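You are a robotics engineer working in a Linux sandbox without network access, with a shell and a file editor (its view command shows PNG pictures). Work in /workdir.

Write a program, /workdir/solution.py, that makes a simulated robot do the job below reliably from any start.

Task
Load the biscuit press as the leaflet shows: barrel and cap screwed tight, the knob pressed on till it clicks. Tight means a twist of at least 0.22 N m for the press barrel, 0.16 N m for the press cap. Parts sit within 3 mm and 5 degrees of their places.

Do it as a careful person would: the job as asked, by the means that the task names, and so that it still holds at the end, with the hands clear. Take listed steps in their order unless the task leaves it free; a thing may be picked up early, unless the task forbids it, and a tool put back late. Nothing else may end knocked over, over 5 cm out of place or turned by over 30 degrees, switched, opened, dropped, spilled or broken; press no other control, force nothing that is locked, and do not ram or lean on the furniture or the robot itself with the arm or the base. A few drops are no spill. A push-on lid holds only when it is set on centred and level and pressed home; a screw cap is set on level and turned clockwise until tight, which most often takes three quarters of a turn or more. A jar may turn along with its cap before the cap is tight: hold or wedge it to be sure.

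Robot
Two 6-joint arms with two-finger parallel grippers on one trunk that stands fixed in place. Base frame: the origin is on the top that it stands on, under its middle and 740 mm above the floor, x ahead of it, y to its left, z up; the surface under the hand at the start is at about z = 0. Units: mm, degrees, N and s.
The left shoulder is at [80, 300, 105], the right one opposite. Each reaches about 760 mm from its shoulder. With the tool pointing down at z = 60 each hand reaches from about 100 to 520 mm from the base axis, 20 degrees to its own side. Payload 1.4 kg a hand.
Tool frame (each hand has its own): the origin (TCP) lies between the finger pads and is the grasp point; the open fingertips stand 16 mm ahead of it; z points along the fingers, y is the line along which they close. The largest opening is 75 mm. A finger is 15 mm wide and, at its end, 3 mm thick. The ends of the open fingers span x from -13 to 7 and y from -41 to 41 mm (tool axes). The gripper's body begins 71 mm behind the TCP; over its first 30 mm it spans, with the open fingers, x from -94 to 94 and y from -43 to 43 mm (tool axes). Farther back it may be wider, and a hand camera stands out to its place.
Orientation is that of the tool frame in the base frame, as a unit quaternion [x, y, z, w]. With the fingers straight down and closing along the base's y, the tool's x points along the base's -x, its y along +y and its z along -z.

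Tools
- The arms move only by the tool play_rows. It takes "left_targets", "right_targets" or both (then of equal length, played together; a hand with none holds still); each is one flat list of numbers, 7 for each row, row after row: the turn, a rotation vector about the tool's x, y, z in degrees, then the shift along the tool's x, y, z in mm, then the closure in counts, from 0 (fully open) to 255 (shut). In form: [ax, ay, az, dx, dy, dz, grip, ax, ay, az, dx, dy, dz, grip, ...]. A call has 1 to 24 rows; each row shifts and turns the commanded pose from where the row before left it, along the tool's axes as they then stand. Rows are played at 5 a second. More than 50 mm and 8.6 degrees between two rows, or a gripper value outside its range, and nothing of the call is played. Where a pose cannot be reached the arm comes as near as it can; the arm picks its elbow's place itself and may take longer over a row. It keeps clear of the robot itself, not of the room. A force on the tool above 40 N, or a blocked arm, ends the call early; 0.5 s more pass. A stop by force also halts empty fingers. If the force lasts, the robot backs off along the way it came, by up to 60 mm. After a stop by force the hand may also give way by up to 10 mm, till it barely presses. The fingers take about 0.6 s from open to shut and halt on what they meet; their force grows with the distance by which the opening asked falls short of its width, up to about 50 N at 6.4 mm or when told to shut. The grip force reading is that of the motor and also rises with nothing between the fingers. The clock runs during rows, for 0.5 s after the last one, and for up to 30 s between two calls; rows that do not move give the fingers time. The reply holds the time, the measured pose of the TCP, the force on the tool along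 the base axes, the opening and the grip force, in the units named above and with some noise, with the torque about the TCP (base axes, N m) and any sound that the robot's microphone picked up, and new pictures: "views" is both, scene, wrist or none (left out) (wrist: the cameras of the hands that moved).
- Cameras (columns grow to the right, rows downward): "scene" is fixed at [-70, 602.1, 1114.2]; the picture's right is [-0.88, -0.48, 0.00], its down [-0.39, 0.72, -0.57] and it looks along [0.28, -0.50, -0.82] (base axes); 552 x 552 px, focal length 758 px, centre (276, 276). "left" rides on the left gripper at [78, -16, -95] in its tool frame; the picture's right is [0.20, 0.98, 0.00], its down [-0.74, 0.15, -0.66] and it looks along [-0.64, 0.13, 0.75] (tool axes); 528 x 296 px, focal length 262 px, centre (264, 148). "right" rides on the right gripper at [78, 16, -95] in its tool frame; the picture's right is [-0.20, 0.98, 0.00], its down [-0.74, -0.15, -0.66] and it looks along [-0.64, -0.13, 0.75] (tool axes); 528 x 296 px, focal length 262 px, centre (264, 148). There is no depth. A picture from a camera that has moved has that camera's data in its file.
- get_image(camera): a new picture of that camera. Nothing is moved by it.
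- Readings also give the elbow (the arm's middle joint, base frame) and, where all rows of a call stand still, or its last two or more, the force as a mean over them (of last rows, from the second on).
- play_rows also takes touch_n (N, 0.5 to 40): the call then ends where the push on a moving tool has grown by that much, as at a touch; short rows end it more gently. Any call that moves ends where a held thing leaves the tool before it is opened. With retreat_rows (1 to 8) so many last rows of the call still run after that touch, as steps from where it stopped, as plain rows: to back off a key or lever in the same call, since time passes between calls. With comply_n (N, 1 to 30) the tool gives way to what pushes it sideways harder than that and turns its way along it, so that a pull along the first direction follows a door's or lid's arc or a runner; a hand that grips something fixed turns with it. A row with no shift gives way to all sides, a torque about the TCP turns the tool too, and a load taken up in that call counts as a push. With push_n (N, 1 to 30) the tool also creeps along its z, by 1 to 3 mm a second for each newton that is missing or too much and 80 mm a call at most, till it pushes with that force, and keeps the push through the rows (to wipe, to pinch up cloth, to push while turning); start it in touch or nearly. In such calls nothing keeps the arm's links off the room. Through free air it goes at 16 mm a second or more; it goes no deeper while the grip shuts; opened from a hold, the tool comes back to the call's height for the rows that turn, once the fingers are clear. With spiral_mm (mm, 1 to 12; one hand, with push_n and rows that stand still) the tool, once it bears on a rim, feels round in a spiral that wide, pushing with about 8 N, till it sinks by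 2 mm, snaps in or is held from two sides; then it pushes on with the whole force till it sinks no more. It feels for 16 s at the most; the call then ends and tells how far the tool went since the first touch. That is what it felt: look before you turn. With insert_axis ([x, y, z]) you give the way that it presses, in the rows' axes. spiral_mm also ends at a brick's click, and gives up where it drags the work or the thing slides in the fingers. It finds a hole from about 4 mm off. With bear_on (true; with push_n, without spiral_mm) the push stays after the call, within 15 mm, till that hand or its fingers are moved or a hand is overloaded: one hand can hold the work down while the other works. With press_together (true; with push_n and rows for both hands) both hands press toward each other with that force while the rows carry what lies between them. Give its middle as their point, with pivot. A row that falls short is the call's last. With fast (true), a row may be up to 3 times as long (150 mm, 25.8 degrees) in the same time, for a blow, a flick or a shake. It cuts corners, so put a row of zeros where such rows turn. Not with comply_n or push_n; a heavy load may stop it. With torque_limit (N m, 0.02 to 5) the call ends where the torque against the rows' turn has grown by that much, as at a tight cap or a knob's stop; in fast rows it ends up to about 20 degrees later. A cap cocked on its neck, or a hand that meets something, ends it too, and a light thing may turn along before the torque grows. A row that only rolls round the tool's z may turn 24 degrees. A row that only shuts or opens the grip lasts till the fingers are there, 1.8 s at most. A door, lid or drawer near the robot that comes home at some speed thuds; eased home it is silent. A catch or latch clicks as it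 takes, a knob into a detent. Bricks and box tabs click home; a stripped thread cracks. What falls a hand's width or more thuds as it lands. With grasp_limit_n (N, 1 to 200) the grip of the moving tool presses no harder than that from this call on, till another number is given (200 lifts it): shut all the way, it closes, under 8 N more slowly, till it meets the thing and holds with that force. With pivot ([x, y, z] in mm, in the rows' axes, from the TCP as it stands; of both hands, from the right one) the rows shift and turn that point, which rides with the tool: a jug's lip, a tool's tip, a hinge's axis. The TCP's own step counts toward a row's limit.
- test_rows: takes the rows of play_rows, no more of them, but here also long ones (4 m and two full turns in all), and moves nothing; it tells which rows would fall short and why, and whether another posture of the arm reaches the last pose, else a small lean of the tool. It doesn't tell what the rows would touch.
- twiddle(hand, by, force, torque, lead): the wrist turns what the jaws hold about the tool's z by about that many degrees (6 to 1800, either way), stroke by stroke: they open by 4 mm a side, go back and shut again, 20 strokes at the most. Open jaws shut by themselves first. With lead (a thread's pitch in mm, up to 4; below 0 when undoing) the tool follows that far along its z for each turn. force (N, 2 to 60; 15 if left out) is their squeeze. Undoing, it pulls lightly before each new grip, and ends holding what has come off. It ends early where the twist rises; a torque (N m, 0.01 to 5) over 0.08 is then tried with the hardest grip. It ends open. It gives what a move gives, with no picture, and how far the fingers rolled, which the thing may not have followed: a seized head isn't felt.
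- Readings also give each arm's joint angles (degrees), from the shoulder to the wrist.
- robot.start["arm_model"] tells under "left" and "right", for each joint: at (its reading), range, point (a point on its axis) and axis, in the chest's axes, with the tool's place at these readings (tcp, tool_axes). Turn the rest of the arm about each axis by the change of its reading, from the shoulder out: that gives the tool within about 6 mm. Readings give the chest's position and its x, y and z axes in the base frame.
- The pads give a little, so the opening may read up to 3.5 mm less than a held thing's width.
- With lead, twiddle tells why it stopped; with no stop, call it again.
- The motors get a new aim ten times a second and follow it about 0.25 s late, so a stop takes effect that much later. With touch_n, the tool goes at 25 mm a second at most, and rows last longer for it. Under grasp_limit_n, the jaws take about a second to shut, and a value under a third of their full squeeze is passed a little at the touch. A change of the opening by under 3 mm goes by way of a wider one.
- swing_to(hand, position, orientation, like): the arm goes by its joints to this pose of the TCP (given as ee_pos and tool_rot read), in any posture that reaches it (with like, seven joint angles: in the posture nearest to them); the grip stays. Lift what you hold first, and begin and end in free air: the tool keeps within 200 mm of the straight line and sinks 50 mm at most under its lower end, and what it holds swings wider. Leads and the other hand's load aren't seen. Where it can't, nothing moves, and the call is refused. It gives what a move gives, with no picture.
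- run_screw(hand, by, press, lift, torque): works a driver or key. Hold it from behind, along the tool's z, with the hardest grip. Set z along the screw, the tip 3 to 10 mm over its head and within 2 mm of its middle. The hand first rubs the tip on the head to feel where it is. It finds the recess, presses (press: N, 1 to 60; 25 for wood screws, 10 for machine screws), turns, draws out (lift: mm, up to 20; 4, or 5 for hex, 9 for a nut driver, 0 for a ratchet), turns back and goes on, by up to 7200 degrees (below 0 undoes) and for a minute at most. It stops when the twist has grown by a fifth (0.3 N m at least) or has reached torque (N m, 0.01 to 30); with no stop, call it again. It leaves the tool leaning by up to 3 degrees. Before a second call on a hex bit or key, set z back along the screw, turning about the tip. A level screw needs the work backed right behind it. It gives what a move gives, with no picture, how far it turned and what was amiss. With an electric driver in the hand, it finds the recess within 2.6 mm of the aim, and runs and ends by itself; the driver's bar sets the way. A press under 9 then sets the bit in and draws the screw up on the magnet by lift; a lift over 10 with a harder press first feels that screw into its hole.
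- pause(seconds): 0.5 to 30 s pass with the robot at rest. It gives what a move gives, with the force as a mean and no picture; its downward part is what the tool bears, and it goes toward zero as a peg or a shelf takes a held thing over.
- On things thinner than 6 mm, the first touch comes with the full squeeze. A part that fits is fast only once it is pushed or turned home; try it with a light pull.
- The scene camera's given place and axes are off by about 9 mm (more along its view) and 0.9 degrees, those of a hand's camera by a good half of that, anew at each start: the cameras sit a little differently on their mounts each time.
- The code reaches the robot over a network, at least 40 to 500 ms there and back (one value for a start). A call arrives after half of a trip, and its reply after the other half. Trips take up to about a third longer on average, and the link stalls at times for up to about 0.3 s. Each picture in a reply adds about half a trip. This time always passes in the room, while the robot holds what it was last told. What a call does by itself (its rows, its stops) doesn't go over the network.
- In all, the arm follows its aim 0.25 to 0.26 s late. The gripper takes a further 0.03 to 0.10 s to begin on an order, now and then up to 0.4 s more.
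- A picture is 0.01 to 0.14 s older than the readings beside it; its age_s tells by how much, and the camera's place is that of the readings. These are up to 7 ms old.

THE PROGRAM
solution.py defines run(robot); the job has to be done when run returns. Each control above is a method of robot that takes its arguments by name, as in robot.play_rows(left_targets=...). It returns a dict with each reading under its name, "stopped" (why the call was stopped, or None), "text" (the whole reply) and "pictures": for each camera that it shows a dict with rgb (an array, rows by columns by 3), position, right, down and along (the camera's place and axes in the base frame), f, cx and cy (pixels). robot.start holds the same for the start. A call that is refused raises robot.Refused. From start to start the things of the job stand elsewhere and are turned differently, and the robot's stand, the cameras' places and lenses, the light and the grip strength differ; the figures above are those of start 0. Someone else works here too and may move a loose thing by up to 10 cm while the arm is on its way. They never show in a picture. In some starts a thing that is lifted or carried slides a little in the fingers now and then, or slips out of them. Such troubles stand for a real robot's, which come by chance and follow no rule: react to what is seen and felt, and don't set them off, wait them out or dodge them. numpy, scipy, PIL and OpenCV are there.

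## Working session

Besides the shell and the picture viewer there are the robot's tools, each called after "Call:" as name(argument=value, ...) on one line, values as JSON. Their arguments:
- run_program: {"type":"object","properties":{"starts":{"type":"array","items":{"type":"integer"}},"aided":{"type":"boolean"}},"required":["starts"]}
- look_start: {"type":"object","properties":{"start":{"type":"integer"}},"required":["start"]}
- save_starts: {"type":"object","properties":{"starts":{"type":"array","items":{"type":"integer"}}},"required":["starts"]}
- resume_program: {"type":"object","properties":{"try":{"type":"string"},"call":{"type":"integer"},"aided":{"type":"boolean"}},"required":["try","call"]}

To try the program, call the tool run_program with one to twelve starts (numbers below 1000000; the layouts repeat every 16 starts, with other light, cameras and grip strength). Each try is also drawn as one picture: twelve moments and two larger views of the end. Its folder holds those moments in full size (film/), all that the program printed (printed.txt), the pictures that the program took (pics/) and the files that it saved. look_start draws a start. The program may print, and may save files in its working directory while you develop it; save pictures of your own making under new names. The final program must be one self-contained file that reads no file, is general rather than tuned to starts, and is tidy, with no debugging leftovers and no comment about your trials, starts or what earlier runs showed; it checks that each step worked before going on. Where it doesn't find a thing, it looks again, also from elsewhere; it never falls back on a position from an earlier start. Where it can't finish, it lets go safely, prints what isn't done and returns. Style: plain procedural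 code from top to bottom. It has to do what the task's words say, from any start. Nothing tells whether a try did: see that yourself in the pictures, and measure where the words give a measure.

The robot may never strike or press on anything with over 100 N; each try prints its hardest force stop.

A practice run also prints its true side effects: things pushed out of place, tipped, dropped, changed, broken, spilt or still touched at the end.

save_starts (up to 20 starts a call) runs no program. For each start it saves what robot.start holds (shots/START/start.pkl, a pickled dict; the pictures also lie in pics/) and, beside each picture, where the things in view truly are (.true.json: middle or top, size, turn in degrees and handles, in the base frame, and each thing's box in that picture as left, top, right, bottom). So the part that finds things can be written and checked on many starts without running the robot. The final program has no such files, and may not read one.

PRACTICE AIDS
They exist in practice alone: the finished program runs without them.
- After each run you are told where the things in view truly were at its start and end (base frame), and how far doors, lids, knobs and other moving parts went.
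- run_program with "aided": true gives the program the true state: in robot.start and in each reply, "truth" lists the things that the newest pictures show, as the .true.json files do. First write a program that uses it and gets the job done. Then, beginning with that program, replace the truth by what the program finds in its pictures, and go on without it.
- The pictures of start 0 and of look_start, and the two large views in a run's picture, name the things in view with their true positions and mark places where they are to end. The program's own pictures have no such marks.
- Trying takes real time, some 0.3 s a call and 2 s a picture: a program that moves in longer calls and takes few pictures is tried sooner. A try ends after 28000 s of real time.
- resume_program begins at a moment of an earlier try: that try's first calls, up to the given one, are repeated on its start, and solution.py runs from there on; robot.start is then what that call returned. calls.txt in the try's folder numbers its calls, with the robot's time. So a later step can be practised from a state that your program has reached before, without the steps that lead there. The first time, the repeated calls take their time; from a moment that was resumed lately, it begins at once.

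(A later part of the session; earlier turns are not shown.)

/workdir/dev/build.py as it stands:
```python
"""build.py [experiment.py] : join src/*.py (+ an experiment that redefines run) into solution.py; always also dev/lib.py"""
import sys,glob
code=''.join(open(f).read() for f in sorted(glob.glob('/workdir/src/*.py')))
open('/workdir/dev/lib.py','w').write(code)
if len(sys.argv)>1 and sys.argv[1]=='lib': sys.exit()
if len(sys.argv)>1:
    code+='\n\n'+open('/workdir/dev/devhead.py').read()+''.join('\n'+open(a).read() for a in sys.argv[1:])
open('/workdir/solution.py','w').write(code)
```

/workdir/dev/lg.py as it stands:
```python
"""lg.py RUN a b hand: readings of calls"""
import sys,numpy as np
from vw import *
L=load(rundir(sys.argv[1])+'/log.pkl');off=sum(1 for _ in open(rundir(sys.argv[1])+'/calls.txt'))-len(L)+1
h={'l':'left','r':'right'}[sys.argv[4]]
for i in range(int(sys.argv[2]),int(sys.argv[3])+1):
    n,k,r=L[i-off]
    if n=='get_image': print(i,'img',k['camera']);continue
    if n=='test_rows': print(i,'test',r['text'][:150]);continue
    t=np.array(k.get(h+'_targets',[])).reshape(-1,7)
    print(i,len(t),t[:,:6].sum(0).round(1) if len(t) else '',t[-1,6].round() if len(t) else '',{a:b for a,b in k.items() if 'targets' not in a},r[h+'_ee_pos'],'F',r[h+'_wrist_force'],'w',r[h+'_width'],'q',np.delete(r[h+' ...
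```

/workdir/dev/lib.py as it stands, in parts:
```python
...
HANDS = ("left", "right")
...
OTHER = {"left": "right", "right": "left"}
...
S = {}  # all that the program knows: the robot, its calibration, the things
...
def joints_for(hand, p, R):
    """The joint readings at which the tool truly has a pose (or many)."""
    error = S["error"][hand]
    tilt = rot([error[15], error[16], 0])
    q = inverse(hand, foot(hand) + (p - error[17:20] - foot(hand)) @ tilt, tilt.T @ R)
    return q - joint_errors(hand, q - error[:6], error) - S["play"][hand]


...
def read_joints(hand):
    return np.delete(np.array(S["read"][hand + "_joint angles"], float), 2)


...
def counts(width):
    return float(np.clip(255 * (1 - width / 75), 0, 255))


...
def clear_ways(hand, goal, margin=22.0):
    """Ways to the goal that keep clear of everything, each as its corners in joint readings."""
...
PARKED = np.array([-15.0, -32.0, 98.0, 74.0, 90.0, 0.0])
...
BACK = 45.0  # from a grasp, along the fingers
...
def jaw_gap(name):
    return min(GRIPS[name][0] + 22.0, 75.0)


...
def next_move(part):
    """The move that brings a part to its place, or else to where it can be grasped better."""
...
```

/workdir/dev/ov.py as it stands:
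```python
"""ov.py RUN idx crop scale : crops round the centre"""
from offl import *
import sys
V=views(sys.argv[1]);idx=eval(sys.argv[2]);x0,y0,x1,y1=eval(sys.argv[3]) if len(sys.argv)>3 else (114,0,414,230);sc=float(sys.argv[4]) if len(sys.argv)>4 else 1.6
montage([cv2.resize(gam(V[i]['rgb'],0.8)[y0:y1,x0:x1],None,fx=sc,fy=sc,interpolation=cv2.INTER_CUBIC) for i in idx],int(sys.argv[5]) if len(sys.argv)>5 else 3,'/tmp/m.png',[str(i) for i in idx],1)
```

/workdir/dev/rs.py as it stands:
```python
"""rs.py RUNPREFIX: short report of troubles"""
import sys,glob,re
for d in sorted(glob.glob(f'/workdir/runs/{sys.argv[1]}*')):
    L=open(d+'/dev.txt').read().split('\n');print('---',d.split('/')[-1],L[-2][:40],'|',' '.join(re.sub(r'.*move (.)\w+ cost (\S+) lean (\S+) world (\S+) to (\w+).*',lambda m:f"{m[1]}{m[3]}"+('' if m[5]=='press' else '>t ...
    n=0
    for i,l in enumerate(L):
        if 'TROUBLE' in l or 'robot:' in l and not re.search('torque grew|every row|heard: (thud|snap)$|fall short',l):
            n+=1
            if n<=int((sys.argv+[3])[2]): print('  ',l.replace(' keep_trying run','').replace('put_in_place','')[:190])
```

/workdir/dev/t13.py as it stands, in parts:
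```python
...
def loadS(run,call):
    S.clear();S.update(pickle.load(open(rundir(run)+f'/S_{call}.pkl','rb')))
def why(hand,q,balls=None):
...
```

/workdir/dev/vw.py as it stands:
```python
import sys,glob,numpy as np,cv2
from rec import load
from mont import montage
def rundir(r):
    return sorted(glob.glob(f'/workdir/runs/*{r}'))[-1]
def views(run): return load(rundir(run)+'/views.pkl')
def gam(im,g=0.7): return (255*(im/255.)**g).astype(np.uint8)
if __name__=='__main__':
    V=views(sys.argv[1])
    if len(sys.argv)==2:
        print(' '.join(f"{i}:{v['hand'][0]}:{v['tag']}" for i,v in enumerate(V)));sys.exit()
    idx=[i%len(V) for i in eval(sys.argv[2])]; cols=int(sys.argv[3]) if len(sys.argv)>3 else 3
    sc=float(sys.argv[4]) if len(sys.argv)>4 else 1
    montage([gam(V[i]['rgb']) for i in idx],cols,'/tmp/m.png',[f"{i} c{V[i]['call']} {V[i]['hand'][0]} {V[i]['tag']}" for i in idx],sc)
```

Call:
run_program(starts=[57,58,59,60,61,62,63,64,65,66,69,70], aided=true)

```text
start 57: the program ran to its end; ended at 814 s after 520 calls; force stops 0; side effects: none; picture: runs/029_start57/film.png
truly, at the start (base frame, mm): press foot ring middle [334.0, 67.0, 15.0], turned -80.0 degrees; star disc middle [286.0, 238.0, 31.0], turned -94.0 degrees; plain dough roll middle [389.0, -78.0, 15.0], turned -153.0 degrees; cocoa dough roll middle [429.0, -146.0, 33.0], turned 146.0 degrees; press plunger middle [228.0, 74.0, 53.0], turned -62.0 degrees; press barrel middle [255.0, -36.0, 55.0], turned -76.0 degrees; press cap middle [454.0, -242.0, 22.0], turned -153.0 degrees; plunger knob middle [473.0, 141.0, 16.0], turned 80.0 degrees; dough board middle [354.0, 234.0, 15.0], turned -94.0 degrees; press parts board middle [362.0, -177.0, 9.0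], turned -75.0 degrees; apple juice pipette middle [380.0, 530.0, 37.0], turned -90.0 degrees; pipette rack middle [315.0, 530.0, 15.0], turned -90.0 degrees; biscuit press leaflet middle [619.0, 24.0, 133.0], turned -87.0 degrees
truly, at the end (base frame, mm): press foot ring middle [138.0, -65.0, 15.0], turned 155.0 degrees; plain dough roll middle [138.0, -65.0, 33.0], turned -169.0 degrees; cocoa dough roll middle [137.0, -66.0, 63.0], turned 95.0 degrees; press plunger middle [138.0, -65.0, 130.0], turned -74.0 degrees; press barrel middle [138.0, -65.0, 73.0], turned 171.0 degrees; press cap middle [138.0, -65.0, 128.0], turned -28.0 degrees; plunger knob middle [138.0, -65.0, 182.0], turned 50.0 degrees; dough board middle [354.0, 234.0, 15.0], turned -94.0 degrees; apple juice pipette middle [380.0, 530.0, 37.0], turned -90.0 degrees; pipette rack middle [315.0, 530.0, 15.0], turned -90.0 degrees; press parts board middle [362.0, -177.0, 9.0], turned -75.0 degrees
The press is loaded.

start 58: the program ran to its end; ended at 969 s after 576 calls; force stops 0; side effects: none; picture: runs/029_start58/film.png
truly, at the start (base frame, mm): press foot ring middle [329.0, 139.0, 15.0], turned -25.0 degrees; star disc middle [300.0, 332.0, 31.0], turned -84.0 degrees; plain dough roll middle [462.0, 205.0, 15.0], turned 92.0 degrees; cocoa dough roll middle [208.0, 65.0, 15.0], turned -138.0 degrees; press plunger middle [266.0, -112.0, 71.0], turned 177.0 degrees; press barrel middle [447.0, -218.0, 26.0], turned 176.0 degrees; press cap middle [331.0, -33.0, 30.0], turned 38.0 degrees; plunger knob middle [460.0, 344.0, 31.0], turned -145.0 degrees; dough board middle [368.0, 339.0, 15.0], turned -84.0 degrees; press parts board middle [371.0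, -62.0, 9.0], turned -98.0 degrees; biscuit press leaflet middle [621.0, 122.0, 133.0], turned -89.0 degrees; pipette rack middle [315.0, 630.0, 15.0], turned -90.0 degrees; apple juice pipette middle [248.0, 629.0, 37.0], turned -90.0 degrees
truly, at the end (base frame, mm): press plunger middle [155.0, -65.0, 130.0], turned -176.0 degrees; press cap middle [155.0, -65.0, 128.0], turned 47.0 degrees; plunger knob middle [155.0, -65.0, 182.0], turned 140.0 degrees; dough board middle [368.0, 339.0, 15.0], turned -84.0 degrees; apple juice pipette middle [248.0, 629.0, 37.0], turned -90.0 degrees; grape juice pipette middle [336.0, 629.0, 37.0], turned -90.0 degrees; apple juice pipette middle [380.0, 630.0, 37.0], turned -90.0 degrees; pipette rack middle [315.0, 630.0, 15.0], turned -90.0 degrees; press parts board middle [371.0, -62.0, 9.0], turned -98.0 degrees
Trying again, for the disc slipped out of the fingers
Trying again, for an arm fell short of its aim
Trying again, for the disc slipped out of the fingers
Trying again, for the cocoa roll slipped out of the fingers
The press is loaded.

start 59: the program ran to its end; ended at 725 s after 468 calls; force stops 0; side effects: none; picture: runs/029_start59/film.png
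truly, at the start (base frame, mm): press foot ring middle [428.0, 74.0, 15.0], turned 176.0 degrees; star disc middle [287.0, 250.0, 31.0], turned -90.0 degrees; plain dough roll middle [349.0, 354.0, 15.0], turned -114.0 degrees; cocoa dough roll middle [208.0, 166.0, 15.0], turned 160.0 degrees; press barrel middle [391.0, -69.0, 73.0], turned -161.0 degrees; press cap middle [312.0, 53.0, 12.0], turned 46.0 degrees; plunger knob middle [304.0, 134.0, 13.0], turned -68.0 degrees; dough board middle [355.0, 250.0, 15.0], turned -90.0 degrees; press parts board middle [358.0, -103.0, 9.0], turned -71.0 degrees; biscuit press leaflet middle [619.0, 80.0, 133.0], turned -93.0 degrees; pipette rack middle [315.0, 580.0, 15.0], turned -90.0 degrees; apple juice pipette middle [248.0, 579.0, 37.0], turned -90.0 degrees; four cup tin middle [315.0, 725.0, 14.0], turned -90.0 degrees
truly, at the end (base frame, mm): press foot ring middle [193.0, 57.0, 15.0], turned 88.0 degrees; plain dough roll middle [193.0, 57.0, 33.0], turned 31.0 degrees; cocoa dough roll middle [193.0, 57.0, 63.0], turned 173.0 degrees; press plunger middle [192.0, 58.0, 130.0], turned 30.0 degrees; press barrel middle [193.0, 57.0, 73.0], turned 173.0 degrees; press cap middle [193.0, 57.0, 128.0], turned 13.0 degrees; plunger knob middle [192.0, 58.0, 182.0], turned -97.0 degrees; dough board middle [355.0, 250.0, 15.0], turned -90.0 degrees; grape juice pipette middle [292.0, 581.0, 37.0], turned -90.0 degrees; grape juice pipette middle [336.0, 579.0, 37.0], turned -90.0 degrees; apple juice pipette middle [380.0, 580.0, 37.0], turned -90.0 degrees; pipette rack middle [315.0, 580.0, 15.0], turned -90.0 degrees; press parts board middle [358.0, -103.0, 9.0], turned -71.0 degrees
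The press is loaded.

start 60: the program ran to its end; ended at 1049 s after 560 calls; force stops 0; side effects: none; picture: runs/029_start60/film.png
truly, at the start (base frame, mm): press foot ring middle [315.0, 47.0, 15.0], turned 80.0 degrees; star disc middle [247.0, 236.0, 31.0], turned -79.0 degrees; plain dough roll middle [452.0, 289.0, 21.0], turned -99.0 degrees; cocoa dough roll middle [417.0, -127.0, 33.0], turned 39.0 degrees; press plunger middle [160.0, -75.0, 53.0], turned -51.0 degrees; press barrel middle [179.0, 28.0, 55.0], turned -92.0 degrees; press cap middle [382.0, -226.0, 22.0], turned -175.0 degrees; plunger knob middle [260.0, 148.0, 13.0], turned 180.0 degrees; dough board middle [313.0, 249.0, 15.0], turned -79.0 degrees; press parts board middle [322.0, -129.0, 9.0], turned -96.0 degrees; biscuit press leaflet middle [570.0, 83.0, 133.0], turned -92.0 degrees; apple juice pipette middle [330.0, 580.0, 37.0], turned -90.0 degrees; pipette rack middle [265.0, 580.0, 15.0], turned -90.0 degrees; apple juice pipette middle [198.0, 579.0, 37.0], turned -90.0 degrees
truly, at the end (base frame, mm): press foot ring middle [303.0, 55.0, 15.0], turned 3.0 degrees; press plunger middle [303.0, 55.0, 130.0], turned -34.0 degrees; press cap middle [303.0, 55.0, 128.0], turned -43.0 degrees; plunger knob middle [303.0, 55.0, 182.0], turned -137.0 degrees; dough board middle [313.0, 249.0, 15.0], turned -79.0 degrees; grape juice pipette middle [242.0, 581.0, 37.0], turned -90.0 degrees; grape juice pipette middle [286.0, 579.0, 37.0], turned -90.0 degrees; apple juice pipette middle [198.0, 579.0, 37.0], turned -90.0 degrees; apple juice pipette middle [330.0, 580.0, 37.0], turned -90.0 degrees; pipette rack middle [265.0, 580.0,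 15.0], turned -90.0 degrees; press parts board middle [322.0, -129.0, 9.0], turned -96.0 degrees; biscuit press leaflet middle [570.0, 83.0, 133.0], turned -92.0 degrees
The press is loaded.

start 61: the program ran to its end; ended at 931 s after 510 calls; force stops 0; side effects: none; picture: runs/029_start61/film.png
truly, at the start (base frame, mm): press foot ring middle [414.0, 84.0, 15.0], turned 92.0 degrees; star disc middle [285.0, 275.0, 31.0], turned -87.0 degrees; plain dough roll middle [218.0, 127.0, 15.0], turned 69.0 degrees; cocoa dough roll middle [481.0, 3.0, 15.0], turned -133.0 degrees; press plunger middle [191.0, 4.0, 53.0], turned 54.0 degrees; press barrel middle [194.0, -71.0, 55.0], turned 170.0 degrees; press cap middle [381.0, -197.0, 12.0], turned -62.0 degrees; plunger knob middle [378.0, 318.0, 31.0], turned 145.0 degrees; dough board middle [353.0, 278.0, 15.0], turned -87.0 degrees; press parts board middle [355.0, -90.0, 9.0], turned -90.0 degrees; apple juice pipette middle [380.0, 580.0, 37.0], turned -90.0 degrees; biscuit press leaflet middle [610.0, 80.0, 133.0], turned -90.0 degrees; pipette rack middle [315.0, 580.0, 15.0], turned -90.0 degrees; four cup tin middle [315.0, 725.0, 14.0], turned -90.0 degrees
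truly, at the end (base frame, mm): press foot ring middle [139.0, 88.0, 15.0], turned 7.0 degrees; plain dough roll middle [139.0, 89.0, 33.0], turned 29.0 degrees; cocoa dough roll middle [138.0, 87.0, 63.0], turned -106.0 degrees; press plunger middle [139.0, 89.0, 130.0], turned 57.0 degrees; press barrel middle [139.0, 88.0, 73.0], turned 141.0 degrees; press cap middle [139.0, 88.0, 128.0], turned -23.0 degrees; plunger knob middle [139.0, 89.0, 182.0], turned 80.0 degrees; dough board middle [353.0, 278.0, 15.0], turned -87.0 degrees; apple juice pipette middle [248.0, 579.0, 37.0], turned -90.0 degrees; grape juice pipette middle [292.0, 581.0, 37.0], turned -90.0 degrees; grape juice pipette middle [336.0, 579.0, 37.0], turned -90.0 degrees; apple juice pipette middle [380.0, 580.0, 37.0], turned -90.0 degrees; pipette rack middle [315.0, 580.0, 15.0], turned -90.0 degrees; press parts board middle [355.0, -89.0, 9.0], turned -90.0 degrees
Trying again, for the fingers met something on the way to the ring
The press is loaded.

start 62: the program ran to its end; ended at 946 s after 552 calls; force stops 0; side effects: none; picture: runs/029_start62/film.png
truly, at the start (base frame, mm): press foot ring middle [184.0, -11.0, 15.0], turned -83.0 degrees; star disc middle [249.0, 201.0, 31.0], turned -59.0 degrees; plain dough roll middle [378.0, -41.0, 15.0], turned 125.0 degrees; cocoa dough roll middle [153.0, 79.0, 15.0], turned -174.0 degrees; press plunger middle [138.0, -104.0, 53.0], turned 2.0 degrees; press barrel middle [338.0, -247.0, 55.0], turned 152.0 degrees; press cap middle [194.0, -192.0, 24.0], turned -7.0 degrees; plunger knob middle [220.0, 320.0, 13.0], turned 144.0 degrees; dough board middle [307.0, 236.0, 15.0], turned -59.0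 degrees; press parts board middle [305.0, -140.0, 9.0], turned -90.0 degrees; biscuit press leaflet middle [583.0, 124.0, 133.0], turned -90.0 degrees; apple juice pipette middle [330.0, 530.0, 37.0], turned -90.0 degrees; pipette rack middle [265.0, 530.0, 15.0], turned -90.0 degrees; apple juice pipette middle [198.0, 529.0, 37.0], turned -90.0 degrees; four cup tin middle [265.0, 675.0, 14.0], turned -90.0 degrees; cake feeding leaflet middle [514.0, 725.0, 133.0], turned -90.0 degrees
truly, at the end (base frame, mm): press foot ring middle [229.0, -1.0, 15.0], turned -147.0 degrees; star disc middle [229.0, -2.0, 17.0], turned -157.0 degrees; plain dough roll middle [229.0, -1.0, 33.0], turned 119.0 degrees; cocoa dough roll middle [228.0, 0.0, 63.0], turned -99.0 degrees; press plunger middle [229.0, -1.0, 130.0], turned 3.0 degrees; press barrel middle [229.0, -1.0, 73.0], turned 131.0 degrees; press cap middle [229.0, -1.0, 128.0], turned 56.0 degrees; plunger knob middle [229.0, -1.0, 182.0], turned 0.0 degrees; grape juice pipette middle [242.0, 531.0, 37.0], turned -90.0 degrees; grape juice pipette middle [286.0, 529.0, 37.0], turned -90.0 degrees; apple juice pipette middle [198.0, 529.0, 37.0], turned -90.0 degrees; dough board middle [307.0, 236.0, 15.0], turned -59.0 degrees; apple juice pipette middle [330.0, 530.0, 37.0], turned -90.0 degrees; pipette rack middle [265.0, 530.0, 15.0], turned -90.0 degrees; press parts board middle [305.0, -140.0, 9.0], turned -90.0 degrees; four cup tin middle [265.0, 675.0, 14.0], turned -90.0 degrees
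Trying again, for the right arm has no free way
The press is loaded.

start 63: the program ran to its end; ended at 955 s after 495 calls; force stops 0; side effects: none; picture: runs/029_start63/film.png
truly, at the start (base frame, mm): press foot ring middle [307.0, 73.0, 15.0], turned 94.0 degrees; star disc middle [187.0, 250.0, 31.0], turned -90.0 degrees; plain dough roll middle [356.0, 351.0, 15.0], turned 134.0 degrees; cocoa dough roll middle [100.0, -27.0, 15.0], turned 123.0 degrees; press plunger middle [214.0, -162.0, 71.0], turned 30.0 degrees; press barrel middle [361.0, -129.0, 73.0], turned -54.0 degrees; press cap middle [123.0, 65.0, 12.0], turned 119.0 degrees; plunger knob middle [193.0, 110.0, 13.0], turned -160.0 degrees; dough board middle [255.0, 250.0, 15.0], turned -90.0 degrees; press parts board middle [256.0, -129.0, 9.0], turned -88.0 degrees; biscuit press leaflet middle [519.0, 19.0, 133.0], turned -88.0 degrees; grape juice pipette middle [236.0, 579.0, 37.0], turned -90.0 degrees; pipette rack middle [215.0, 580.0, 15.0], turned -90.0 degrees; grape juice pipette middle [192.0, 581.0, 37.0], turned -90.0 degrees; apple juice pipette middle [148.0, 579.0, 37.0], turned -90.0 degrees
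truly, at the end (base frame, mm): press foot ring middle [281.0, 57.0, 15.0], turned 22.0 degrees; star disc middle [282.0, 57.0, 17.0], turned 118.0 degrees; plain dough roll middle [281.0, 55.0, 33.0], turned 21.0 degrees; cocoa dough roll middle [280.0, 56.0, 63.0], turned 7.0 degrees; press plunger middle [281.0, 57.0, 130.0], turned 39.0 degrees; press barrel middle [281.0, 57.0, 73.0], turned -100.0 degrees; press cap middle [281.0, 57.0, 128.0], turned 38.0 degrees; plunger knob middle [193.0, 110.0, 13.0], turned -160.0 degrees; dough board middle [255.0, 250.0, 15.0], turned -90.0 degrees; grape juice pipette middle [236.0, 579.0, 37.0], turned -90.0 degrees; apple juice pipette middle [280.0, 580.0, 37.0], turned -90.0 degrees; grape juice pipette middle [192.0, 581.0, 37.0], turned -90.0 degrees; apple juice pipette middle [148.0, 579.0, 37.0], turned -90.0 degrees; pipette rack middle [215.0, 580.0, 15.0], turned -90.0 degrees; press parts board middle [256.0, -129.0, 9.0], turned -88.0 degrees; biscuit press leaflet middle [519.0, 19.0, 133.0], turned -88.0 degrees
Trying again, for the right arm has no free way
Trying again, for the right arm has no free way
Trying again, for the right arm has no free way
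Trying again, for the right arm has no free way
Trying again, for the right arm has no free way
Given up, for the knob could not be fitted. Not done: knob.

start 64: the program ran to its end; ended at 851 s after 537 calls; force stops 0; side effects: none; picture: runs/029_start64/film.png
truly, at the start (base frame, mm): press foot ring middle [340.0, 52.0, 15.0], turned -86.0 degrees; star disc middle [307.0, 194.0, 31.0], turned -90.0 degrees; plain dough roll middle [377.0, 298.0, 15.0], turned -104.0 degrees; cocoa dough roll middle [223.0, 49.0, 15.0], turned 54.0 degrees; press plunger middle [397.0, -160.0, 71.0], turned 151.0 degrees; press barrel middle [245.0, -30.0, 55.0], turned 64.0 degrees; press cap middle [266.0, -245.0, 25.0], turned 173.0 degrees; plunger knob middle [285.0, 279.0, 13.0], turned 89.0 degrees; dough board middle [375.0, 194.0, 15.0], turned -90.0 degrees; press parts board middle [359.0, -174.0, 9.0], turned -76.0 degrees; apple juice pipette middle [380.0, 530.0, 37.0], turned -90.0 degrees; grape juice pipette middle [336.0, 529.0, 37.0], turned -90.0 degrees; grape juice pipette middle [292.0, 531.0, 37.0], turned -90.0 degrees; pipette rack middle [315.0, 530.0, 15.0], turned -90.0 degrees; apple juice pipette middle [248.0, 529.0, 37.0], turned -90.0 degrees; biscuit press leaflet middle [622.0, 22.0, 133.0], turned -91.0 degrees
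truly, at the end (base frame, mm): press foot ring middle [140.0, -79.0, 15.0], turned 137.0 degrees; plain dough roll middle [140.0, -80.0, 33.0], turned 145.0 degrees; cocoa dough roll middle [141.0, -79.0, 63.0], turned 35.0 degrees; press plunger middle [140.0, -79.0, 130.0], turned -162.0 degrees; press barrel middle [140.0, -79.0, 73.0], turned -21.0 degrees; press cap middle [140.0, -79.0, 128.0], turned 49.0 degrees; plunger knob middle [140.0, -79.0, 182.0], turned -69.0 degrees; apple juice pipette middle [248.0, 529.0, 37.0], turned -90.0 degrees; grape juice pipette middle [292.0, 531.0, 37.0], turned -90.0 degrees; grape juice pipette middle [336.0, 529.0, 37.0], turned -90.0 degrees; apple juice pipette middle [380.0, 530.0, 37.0], turned -90.0 degrees; pipette rack middle [315.0, 530.0, 15.0], turned -90.0 degrees; dough board middle [375.0, 194.0, 15.0], turned -90.0 degrees; press parts board middle [359.0, -174.0, 9.0], turned -76.0 degrees; four cup tin middle [315.0, 675.0, 14.0], turned -90.0 degrees
Trying again, for the left arm has no free way
The press is loaded.

start 65: the program ran to its end; ended at 896 s after 567 calls; force stops 0; side effects: none; picture: runs/029_start65/film.png
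truly, at the start (base frame, mm): press foot ring middle [221.0, -108.0, 15.0], turned 98.0 degrees; star disc middle [231.0, 102.0, 31.0], turned -91.0 degrees; plain dough roll middle [224.0, 4.0, 15.0], turned -71.0 degrees; cocoa dough roll middle [288.0, 207.0, 15.0], turned -81.0 degrees; press plunger middle [366.0, -337.0, 53.0], turned -108.0 degrees; press barrel middle [316.0, -129.0, 55.0], turned -5.0 degrees; press cap middle [373.0, -27.0, 12.0], turned 8.0 degrees; plunger knob middle [396.0, -130.0, 13.0], turned 65.0 degrees; press parts board middle [305.0, -240.0, 9.0], turned -90.0 degrees; apple juice pipette middle [330.0, 430.0, 37.0], turned -90.0 degrees; grape juice pipette middle [286.0, 429.0, 37.0], turned -90.0 degrees; pipette rack middle [265.0, 430.0, 15.0], turned -90.0 degrees; grape juice pipette middle [242.0, 431.0, 37.0], turned -90.0 degrees; dough board middle [299.0, 101.0, 15.0], turned -91.0 degrees; apple juice pipette middle [198.0, 429.0, 37.0], turned -90.0 degrees; biscuit press leaflet middle [563.0, -44.0, 133.0], turned -90.0 degrees
truly, at the end (base frame, mm): press plunger middle [139.0, -54.0, 130.0], turned -37.0 degrees; press barrel middle [140.0, -54.0, 73.0], turned -33.0 degrees; press cap middle [140.0, -54.0, 128.0], turned 31.0 degrees; plunger knob middle [139.0, -54.0, 182.0], turned 35.0 degrees; grape juice pipette middle [242.0, 431.0, 37.0], turned -90.0 degrees; grape juice pipette middle [286.0, 429.0, 37.0], turned -90.0 degrees; apple juice pipette middle [198.0, 429.0, 37.0], turned -90.0 degrees; apple juice pipette middle [330.0, 430.0, 37.0], turned -90.0 degrees; pipette rack middle [265.0, 430.0, 15.0], turned -90.0 degrees; press parts board middle [305.0, -240.0, 9.0], turned -90.0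 degrees; four cup tin middle [265.0, 575.0, 14.0], turned -90.0 degrees; dough board middle [299.0, 101.0, 15.0], turned -91.0 degrees
Trying again, for the cocoa roll is not where it was
Trying again, for the knob does not go in
The press is loaded.

start 66: the program ran to its end; ended at 760 s after 460 calls; force stops 0; side effects: none; picture: runs/029_start66/film.png
truly, at the start (base frame, mm): press foot ring middle [136.0, 69.0, 15.0], turned 2.0 degrees; star disc middle [182.0, 219.0, 31.0], turned -96.0 degrees; plain dough roll middle [245.0, 320.0, 21.0], turned 174.0 degrees; press plunger middle [374.0, 62.0, 53.0], turned -176.0 degrees; press barrel middle [196.0, -146.0, 73.0], turned -161.0 degrees; press cap middle [90.0, -103.0, 12.0], turned 160.0 degrees; plunger knob middle [350.0, -84.0, 13.0], turned -47.0 degrees; press parts board middle [265.0, -176.0, 9.0], turned -87.0 degrees; dough board middle [250.0, 212.0, 15.0], turned -96.0 degrees; biscuit press leaflet middle [519.0, 30.0, 133.0], turned -92.0 degrees; pipette rack middle [215.0, 530.0, 15.0], turned -90.0 degrees; grape juice pipette middle [192.0, 531.0, 37.0], turned -90.0 degrees; apple juice pipette middle [148.0, 529.0, 37.0], turned -90.0 degrees; four cup tin middle [215.0, 675.0, 14.0], turned -90.0 degrees; cake feeding leaflet middle [464.0, 725.0, 133.0], turned -90.0 degrees
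truly, at the end (base frame, mm): press foot ring middle [223.0, 54.0, 15.0], turned -17.0 degrees; star disc middle [224.0, 52.0, 17.0], turned -158.0 degrees; plain dough roll middle [223.0, 54.0, 33.0], turned 121.0 degrees; cocoa dough roll middle [224.0, 55.0, 63.0], turned 43.0 degrees; press plunger middle [223.0, 53.0, 130.0], turned 160.0 degrees; press barrel middle [223.0, 54.0, 73.0], turned -174.0 degrees; press cap middle [31.0, -163.0, 12.0], turned 166.0 degrees; plunger knob middle [350.0, -84.0, 13.0], turned -47.0 degrees; dough board middle [250.0, 212.0, 15.0], turned -96.0 degrees; pipette rack middle [215.0, 530.0, 15.0], turned -90.0 degrees; press parts board middle [265.0, -176.0, 9.0], turned -87.0 degrees; four cup tin middle [215.0, 675.0, 14.0], turned -90.0 degrees; biscuit press leaflet middle [519.0, 30.0, 133.0], turned -92.0 degrees
Trying again, for there is no way to grasp the cap
Trying again, for there is no way to grasp the cap
Trying again, for there is no way to grasp the cap
Trying again, for there is no way to grasp the cap
Trying again, for there is no way to grasp the cap
Given up, for the cap could not be fitted. Not done: cap, knob.

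start 69: the program ran to its end; ended at 875 s after 494 calls; force stops 0; side effects: none; picture: runs/029_start69/film.png
truly, at the start (base frame, mm): press foot ring middle [261.0, 52.0, 15.0], turned 179.0 degrees; star disc middle [234.0, 237.0, 31.0], turned -80.0 degrees; plain dough roll middle [336.0, 293.0, 33.0], turned 112.0 degrees; cocoa dough roll middle [265.0, 132.0, 21.0], turned -173.0 degrees; press plunger middle [414.0, -20.0, 53.0], turned -45.0 degrees; press barrel middle [147.0, -84.0, 55.0], turned 99.0 degrees; plunger knob middle [246.0, -155.0, 31.0], turned 162.0 degrees; dough board middle [301.0, 248.0, 15.0], turned -80.0 degrees; press parts board middle [310.0, -189.0, 9.0], turned -89.0 degrees; apple juice pipette middle [330.0, 530.0, 37.0], turned -90.0 degrees; pipette rack middle [265.0, 530.0, 15.0], turned -90.0 degrees; biscuit press leaflet middle [583.0, 36.0, 133.0], turned -90.0 degrees; four cup tin middle [265.0, 675.0, 14.0], turned -90.0 degrees; cake feeding leaflet middle [514.0, 725.0, 133.0], turned -90.0 degrees
truly, at the end (base frame, mm): press foot ring middle [183.0, 58.0, 15.0], turned 118.0 degrees; star disc middle [182.0, 57.0, 17.0], turned 148.0 degrees; plain dough roll middle [183.0, 59.0, 33.0], turned 21.0 degrees; cocoa dough roll middle [184.0, 59.0, 63.0], turned -44.0 degrees; press plunger middle [183.0, 57.0, 130.0], turned -25.0 degrees; press barrel middle [183.0, 58.0, 73.0], turned 47.0 degrees; press cap middle [183.0, 58.0, 128.0], turned 7.0 degrees; plunger knob middle [183.0, 57.0, 182.0], turned -92.0 degrees; grape juice pipette middle [242.0, 531.0, 37.0], turned -90.0 degrees; grape juice pipette middle [286.0, 529.0, 37.0], turned -90.0 degrees; apple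 juice pipette middle [198.0, 529.0, 37.0], turned -90.0 degrees; dough board middle [301.0, 248.0, 15.0], turned -80.0 degrees; apple juice pipette middle [330.0, 530.0, 37.0], turned -90.0 degrees; pipette rack middle [265.0, 530.0, 15.0], turned -90.0 degrees; press parts board middle [310.0, -189.0, 9.0], turned -89.0 degrees; four cup tin middle [265.0, 675.0, 14.0], turned -90.0 degrees
The press is loaded.

start 70: the program ran to its end; ended at 825 s after 569 calls; force stops 0; side effects: none; picture: runs/029_start70/film.png
truly, at the start (base frame, mm): press foot ring middle [228.0, 14.0, 15.0], turned -39.0 degrees; star disc middle [233.0, 206.0, 31.0], turned -91.0 degrees; plain dough roll middle [142.0, 215.0, 15.0], turned 155.0 degrees; cocoa dough roll middle [261.0, 118.0, 15.0], turned -139.0 degrees; press plunger middle [158.0, -137.0, 53.0], turned 52.0 degrees; press barrel middle [293.0, -247.0, 55.0], turned 165.0 degrees; press cap middle [372.0, 26.0, 12.0], turned 31.0 degrees; plunger knob middle [324.0, -8.0, 13.0], turned -122.0 degrees; dough board middle [301.0, 205.0, 15.0], turned -91.0 degrees; biscuit press leaflet middle [554.0, 146.0, 133.0], turned -90.0 degrees; press parts board middle [305.0, -140.0, 9.0], turned -90.0 degrees; pipette rack middle [265.0, 530.0, 15.0], turned -90.0 degrees; apple juice pipette middle [198.0, 529.0, 37.0], turned -90.0 degrees; four cup tin middle [265.0, 675.0, 14.0], turned -90.0 degrees; cake feeding leaflet middle [514.0, 725.0, 133.0], turned -90.0 degrees
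truly, at the end (base frame, mm): press foot ring middle [194.0, 34.0, 15.0], turned -50.0 degrees; star disc middle [191.0, 33.0, 24.0], turned -112.0 degrees; plain dough roll middle [142.0, 215.0, 15.0], turned 155.0 degrees; cocoa dough roll middle [261.0, 118.0, 15.0], turned -139.0 degrees; press plunger middle [158.0, -137.0, 53.0], turned 52.0 degrees; press barrel middle [293.0, -247.0, 55.0], turned 165.0 degrees; press cap middle [372.0, 26.0, 12.0], turned 31.0 degrees; plunger knob middle [324.0, -8.0, 13.0], turned -122.0 degrees; grape juice pipette middle [242.0, 531.0, 37.0], turned -90.0 degrees; grape juice pipette middle [286.0, 529.0, 37.0], turned -90.0 degrees; apple juice pipette middle [330.0, 530.0, 37.0], turned -90.0 degrees; dough board middle [301.0, 205.0, 15.0], turned -91.0 degrees; pipette rack middle [265.0, 530.0, 15.0], turned -90.0 degrees; press parts board middle [305.0, -140.0, 9.0], turned -90.0 degrees; biscuit press leaflet middle [554.0, 146.0, 133.0], turned -90.0 degrees; four cup tin middle [265.0, 675.0, 14.0], turned -90.0 degrees
Trying again, for the disc does not sit right
Trying again, for the disc is nowhere to be seen
Trying again, for the disc is nowhere to be seen
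Trying again, for the disc is nowhere to be seen
Trying again, for the disc is nowhere to be seen
Given up, for the disc could not be fitted. Not done: disc, barrel, plain roll, cocoa roll, plunger, cap, knob.
```

```bash
cd /workdir/dev; python3 rs.py 029 4
```

```text
--- 029_start57 [520] END t=814 real=1138 | l10>t l10 l20 l20 l30 l30 r30 l70
--- 029_start58 [576] END t=969 real=1313 | l10>t l10 l-0 l10 r50 l20 r20 r20 r30 r20 l30
   [87]    robot: stopped in row 8 (left hand): the held thing left the tool; the commanded pose is now the measured one
   [87] TROUBLE the disc slipped out of the fingers < check_hold play try_travel travel bring insert  fit 0.38
   [119]    robot: left hand out of reach, approached as far as the arm can: row 1 (row 1: the arm would meet the other arm; short by 5.0 mm and 0.0 degrees)
   [119] TROUBLE an arm fell short of its aim < play move line_up go_in insert  fit 0.58
--- 029_start59 [468] END t=724 real=1071 | l10>t l-0 r20 l-20 r20 l30 l20 l20
--- 029_start60 [560] END t=1049 real=1398 | l10>t l-0 l20 l-50 r30 l30 r30 l30
--- 029_start61 [510] END t=931 real=1218 | l10>t l10>t l-0 r20 r20 r20 r30 r30 l30
   [40] TROUBLE the fingers met something on the way to the ring < take  fit 0.62
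--- 029_start62 [552] END t=946 real=1272 | l10>t l10 r20 l20 r30 l20 l30 l45 r-135>t r50
   [262] TROUBLE the right arm has no free way < travel take  fit 0.13
--- 029_start63 [495] END t=955 real=1304 | l-0>t l-0 r20 l-10 r40 l20 r40 r-135>t r-135>t r-135>t r-135>t r-135>t
   [455] TROUBLE the right arm has no free way < travel take  fit 0.25
   [465] TROUBLE the right arm has no free way < travel take  fit 0.23
   [475] TROUBLE the right arm has no free way < travel take  fit 0.24
   [485] TROUBLE the right arm has no free way < travel take  fit 0.25
--- 029_start64 [537] END t=851 real=1197 | l10>t r-0>t l10 r20 l30 l20 r30 r-40 l30
   [57] TROUBLE the left arm has no free way < travel park go_to_look look_around locate  fit 0.52
--- 029_start65 [567] END t=896 real=1273 | r-0>t l-0 r20 l20 l20 r30 r30 r30 l30
   [265] TROUBLE the cocoa roll is not where it was < see_again take  fit 0.08
   [523] TROUBLE the knob does not go in < lower go_in insert  fit 0.54
--- 029_start66 [460] END t=760 real=1037 | l-0>t l-0 r20 r-45 r45 l20
   [430] TROUBLE there is no way to grasp the cap < next_move  fit 0.37
   [437] TROUBLE there is no way to grasp the cap < next_move  fit 0.37
   [444] TROUBLE there is no way to grasp the cap < next_move  fit 0.36
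   [451] TROUBLE there is no way to grasp the cap < next_move  fit 0.38
--- 029_start69 [494] END t=875 real=1192 | l-0>t l-0 r20 l20 r-45 r30 r30 r30
--- 029_start70 [569] END t=824 real=998 | l-0>t l-0
   [106] TROUBLE the disc does not sit right <  fit 0.34
   [220] TROUBLE the disc is nowhere to be seen < locate  fit 0.02
   [335] TROUBLE the disc is nowhere to be seen < locate  fit 0.11
   [450] TROUBLE the disc is nowhere to be seen < locate  fit 0.11
```

```bash
cd /workdir/dev; f(){ grep -v "every row is in" ../runs/029_start$1/dev.txt | awk -v a=$2 -v b=$3 '{n=substr($1,2)+0} n>=a && n<=b' | cut -c1-230; }; f 63 446 456; f 62 250 263; f 64 50 60; f 61 36 42;  f 58 112 121; f 65 505 540;  f 70 90 107; declare -f f > f.sh
```

```text
[446]    again ['109l', '110l'] ring fit 0.51 d [-1.2 -3.5 -0.2]
[446]    seated ['109l', '110l'] cap 0.41 cap [261.8  66.2 115. ] tilt 1.7@-6 fit 0.46 ring [261.9  66.1  -0.1]
[446] ===== put knob t=756 real=1077
[453]   best_fits ['111l', '112l'] knob [171.3 115.9  26.6] tilt 180.0@-132 fit 0.58 | next [(0, np.float64(0.31)), (60, np.float64(0.3))]
[453]   move right cost 18.7 lean -135 world 45 to knob [ 324.  -326.8   20.5] tilt 95.0@-90 fit 0.00
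[455] TROUBLE the right arm has no free way < travel take put_in_place keep_trying run fit 0.25
[455] ===== put knob t=792 real=1120
[250]    again ['59l', '60r'] ring fit 0.43 d [ 0.1  0.2 -0.1]
[250]    seated ['59l', '60r'] plain roll 0.14 plain roll [238.7   0.7  18.3] tilt 0.5@-108 fit 0.20 ring [238.5   1.4  -0.1]
[250] ===== put cocoa roll t=449 real=710
[259]   best_fits ['61l', '62l'] cocoa roll [165.6  84.2  -0. ] tilt 0.0@36 fit 0.50 | next [(90, np.float64(0.21)), (90, np.float64(0.17))]
[259]   move right cost 2.2 lean 30 world 30 to press
[262] TROUBLE the right arm has no free way < travel take put_in_place keep_trying run fit 0.13
[262] ===== put cocoa roll t=474 real=737
[51]    in hand ['22l'] held [ 3.5  0.3 33.9] lean 8.9 y-0.2 fit 0.52
[57] TROUBLE the left arm has no free way < travel park go_to_look look_around locate put_in_place keep_trying run fit 0.52
[57] ===== put ring t=121 real=359
[39]    again ['18l'] ring fit 0.62 d [-0.1  0.   0. ]
[40] TROUBLE the fingers met something on the way to the ring < take put_in_place keep_trying run fit 0.62
[40] ===== put ring t=109 real=327
[113]    robot: left hand would fall short: row 17 (row 17: the arm would meet the other arm; short by 7.0 mm and 0.0 degrees; another posture of the arm reaches the last pose)
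[114]    robot: left hand would fall short: row 16 (row 16: the arm would meet the other arm; short by 7.0 mm and 0.0 degrees; another posture of the arm reaches the last pose)
[118]    in hand ['38l', '39r'] held [-2.6  0.1 16.4] lean -2.0 y-0.4 fit 0.53
[118]    again ['38l', '39r'] ring fit 0.58 d [-0.2 -0.1  0.1]
[119]    robot: left hand out of reach, approached as far as the arm can: row 1 (row 1: the arm would meet the other arm; short by 5.0 mm and 0.0 degrees)
[119] TROUBLE an arm fell short of its aim < play move line_up go_in insert put_in_place keep_trying run fit 0.58
[120] ===== put disc t=225 real=470
[510]    in hand ['118l', '119r'] held [ 2.1  0.3 25.9] lean 28.9 y0.1 fit 0.34
[510]    again ['118l', '119r'] ring fit 0.54 d [ 0.   0.1 -0.2]
[511]    lined up F [-0.4 -2.5  1. ] Tz 0.05 w 36.7 foot [ -0.1   0.2 187.3] goal [  0.2   0.5 183. ]
[523] TROUBLE the knob does not go in < lower go_in insert put_in_place keep_trying run fit 0.54
[524] ===== put knob t=828 real=1197
[533]   best_fits ['120r', '121r'] ring [137.7 -55.3  -0.1] tilt 0.0@2 fit 0.55 | next [(180, 0.08)]
[90]    in hand ['32l', '33r'] held [ 0.8 -0.   6.1] lean 0.5 y-0.5 fit 0.54
[90]    again ['32l', '33r'] ring fit 0.58 d [-0.   0.3  0.1]
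[91]    lined up F [ 0.6  0.3 -0.3] Tz 0.0 w 48.5 foot [-0.3 -0.3 44.8] goal [ 0.   0.  39.8]
[92]    lowered 40 F [-0.1 -0.9  0.2] Tz 0.01 w 48.5 foot [-0.4 -0.4 40.8]
[97]    again ['34l', '35r'] ring fit 0.65 d [7.  4.2 0.3]
[97]    seated ['34l', '35r'] disc 3.95 disc [185.7  39.6  25.9] tilt 0.7@28 fit 0.40 ring [187.7  39.4   0.5]
[106]    again ['36l', '37l'] ring fit 0.68 d [ 0.2 -0.2 -0.2]
[106]    seated ['36l', '37l'] disc 2.91 disc [187.5  38.6  23.3] tilt 0.3@-11 fit 0.34 ring [187.9  39.2   0.3]
[106] TROUBLE the disc does not sit right < put_in_place keep_trying run fit 0.34
[106] ===== put disc t=175 real=409
```

```bash
cd /workdir/dev; python3 lg.py 029_start70 91 95 l | cut -c1-200; python3 ov.py 029_start70 "[32,33,34,35,36,37]" "(154,20,374,220)" 1.7 3
```

```text
91 3 [-0.2 -0.6  0.4 -0.5 -0.8 12.2] 255.0 {} [178.3, 14.0, 54.3] F [0.6, 0.3, -0.3] w 48.5 q [ 66  16 102  58  88   6] 
92 2 [ 0.   0.  -0.   0.2  0.1  4. ] 255.0 {} [178.2, 13.8, 50.3] F [-0.1, -0.9, 0.2] w 48.5 q [ 66  16 103  57  88   6] 
93 1 [ 0.1  0.2 -0.1 -0.2 -0.6 -0.7] 255.0 {} [177.9, 13.9, 50.4] F [-0.2, 0.0, -0.2] w 48.5 q [ 66  16 103  57  88   6] 
94 1 [0. 0. 0. 0. 0. 0.] 10.0 {} [176.4, 12.8, 50.6] F [0.2, 0.0, -0.1] w 71.4 q [ 66  16 103  57  87   6] 
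95 4 [ -0.   -0.    0.   -2.1  -0.7 -45.1] 10.0 {} [177.3, 16.1, 92.7] F [0.6, 0.6, -1.1] w 71.4 q [65 14 96 67 88  6] 
```

View /tmp/m.png

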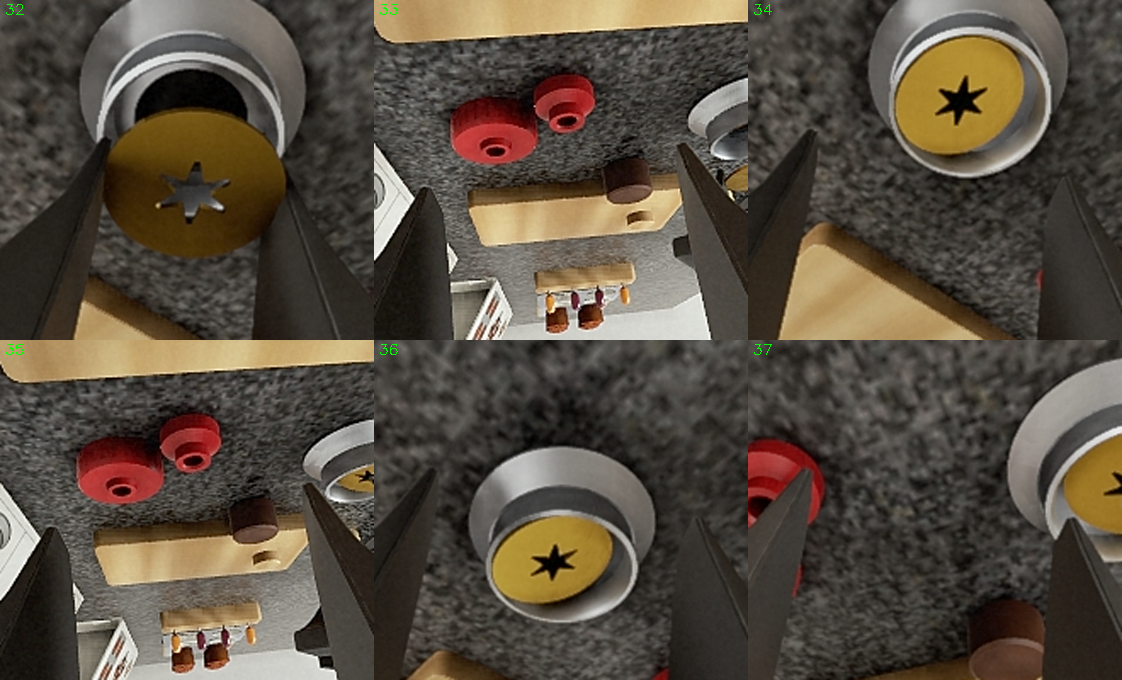

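```bash
cd /workdir/dev; python3 build.py lib; cat > t14.py <<'E'
from t13 import *
for run,call,name in (('029_start63',455,'knob'),('029_start62',262,'cocoa roll')):
    loadS(run,call);m=next_move(S['things'][name]);h,p,R=m['hand'],m['p'],m['R']
    S['grip'][h]=counts(jaw_gap(name));q=joints_for(h,p-BACK*R[:,2],R)
    print(run,h,S['barred'],'ring',S['things']['ring']['at'],'p',p,'z',R[:,2]);print(' now',why(h,read_joints(h)),'\n goal',why(h,q),'\n other',read_joints(OTHER[h]))
    print(len(list(islice(clear_ways(h,q),3))))
loadS('029_start64',57)
for h in HANDS: print(why(h,read_joints(h)),len(list(islice(clear_ways(h,PARKED),3))))
E
OMP_NUM_THREADS=1 python3 t14.py; python3 lg.py 029_start61 37 40 l | cut -c1-200; python3 lg.py 029_start65 511 523 l | cut -c1-200
```

```text
029_start63 right {'left': [], 'right': []} ring [261.9  66.1  -0.1] p [169.8 108.3  19.4] z [ 0.1  0.7 -0.7]
 now (array([-15., -32.,  98.,  74.,  90.,   0.]), 'room 11', [(76, 'robot', -7), (110, 'beyond', -7), (230, 'table', -7)]) 
 goal (array([ 71.,   1., 129.,   3.,  86.,   0.]), 'room 21', [(8, 'cap', -85), (14, 'barrel', -85), (25, 'plunger', -145)]) 
 other [-14.5 -32.   98.7  73.4  89.8  -0.2]
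0
029_start62 right {'left': [], 'right': []} ring [238.5   1.4  -0.1] p [164.   80.6  29.9] z [ 0.2  0.5 -0.9]
 now (array([-15., -33.,  98.,  74.,  90.,   0.]), 'room 11', [(76, 'robot', -7), (109, 'beyond', -7), (229, 'table', -7)]) 
 goal (array([ 75.,   6., 113.,  36.,  96.,   8.]), 'room 37', [(12, 'barrel', -101), (31, 'cocoa roll', -224), (31, 'robot', -11)]) 
 other [-15.4 -31.9  98.5  73.7  89.5  -0.2]
0
(array([75., 22., 88., 62., 88.,  0.]), 'room 26', [(21, 'barrel', -130), (31, 'ring', -224), (38, 'robot', -3)]) 3
(array([-14., -32.,  98.,  74.,  90.,   0.]), 'room 11', [(78, 'robot', -7), (112, 'beyond', -7), (166, 'other', -11)]) 3
37 21 [ 14.1   3.   76.8 -48.7  76.7   2.4] 0.0 {} [406.1, 91.6, 77.2] F [0.7, -0.6, 0.9] w 74.9 q [31 33 72 67 89 -2] 
38 1 [ 0.4 -0.5  0.2 -0.8  2.2 -4.1] 0.0 {} [407.6, 94.3, 79.8] F [-2.4, 1.6, -1.1] w 74.9 q [30 32 72 68 88 -3] 
39 img left
40 4 [-0.1  0.  -0.2 -0.6  2.3 25. ] 0.0 {} [412.7, 92.9, 62.7] F [-0.2, -0.3, 0.8] w 74.9 q [30 33 75 63 88 -3] 
511 1 [-0.1 -0.  -0.2  0.4  0.9 -0.3] 255.0 {} [137.2, -56.2, 220.5] F [-0.4, -2.5, 1.0] w 36.7 q [80  3 82 62 94  0] 
512 3 [ 0.  -0.  -0.   5.7 -0.7  9.3] 255.0 {} [137.8, -56.7, 213.9] F [0.5, -1.0, 1.7] w 36.7 q [80  2 86 60 94  0] 
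513 2 [ 0.1  1.2  0.1  4.6 -0.4  2.3] 255.0 {} [137.7, -56.8, 213.6] F [-0.2, -1.2, 3.3] w 36.7 q [80  2 86 59 94  0] 
514 2 [ 0.1  1.1  0.   4.2 -0.3  2.1] 255.0 {} [137.3, -56.5, 213.4] F [0.2, 0.5, 2.6] w 36.7 q [80  2 86 59 94  0] 
515 3 [-0.1 -2.3 -0.1 -8.7  0.7 -4.5] 255.0 {} [136.9, -57.4, 213.5] F [-0.2, 1.4, -1.7] w 36.7 q [80  2 85 60 94  0] 
516 2 [ 0.1  1.1  0.   4.2 -0.3  2.1] 255.0 {} [137.4, -57.1, 213.6] F [0.0, -1.0, 1.8] w 36.7 q [79  2 86 59 94  0] 
517 2 [ 0.1  1.1  0.   4.2 -0.4  2.1] 255.0 {} [137.8, -56.8, 213.2] F [0.3, 1.2, 1.0] w 36.7 q [79  2 86 59 94  0] 
518 10 [ 0.1  1.3  0.1  3.2 -2.1 -1.2] 255.0 {} [135.3, -56.2, 213.3] F [0.1, 1.2, 1.4] w 36.7 q [80  2 85 60 94  0] 
519 10 [-0.   0.  -0.  -0.8  3.9  0.4] 255.0 {} [138.3, -56.8, 213.2] F [0.1, 0.7, 3.0] w 36.7 q [79  3 85 60 94 -1] 
520 10 [ 0.  -0.   0.   0.9 -5.4 -0.8] 255.0 {} [135.2, -55.7, 213.4] F [0.7, 1.3, 2.8] w 36.7 q [80  2 85 60 94  0] 
521 10 [-0.   0.1 -0.  -1.2  6.9  1. ] 255.0 {} [139.1, -55.9, 213.5] F [-0.5, -0.9, 2.6] w 36.7 q [79  3 84 61 93 -1] 
522 10 [ 0.  -0.1  0.   1.2 -8.3 -1.7] 255.0 {} [134.7, -55.5, 213.4] F [0.2, 0.6, 0.4] w 36.7 q [80  2 85 60 94  0] 
523 10 [-0.   0.1 -0.  -1.4  9.8  2. ] 255.0 {} [139.8, -55.5, 213.4] F [-0.4, -0.2, 4.3] w 36.7 q [79  3 84 61 93 -1] 
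```

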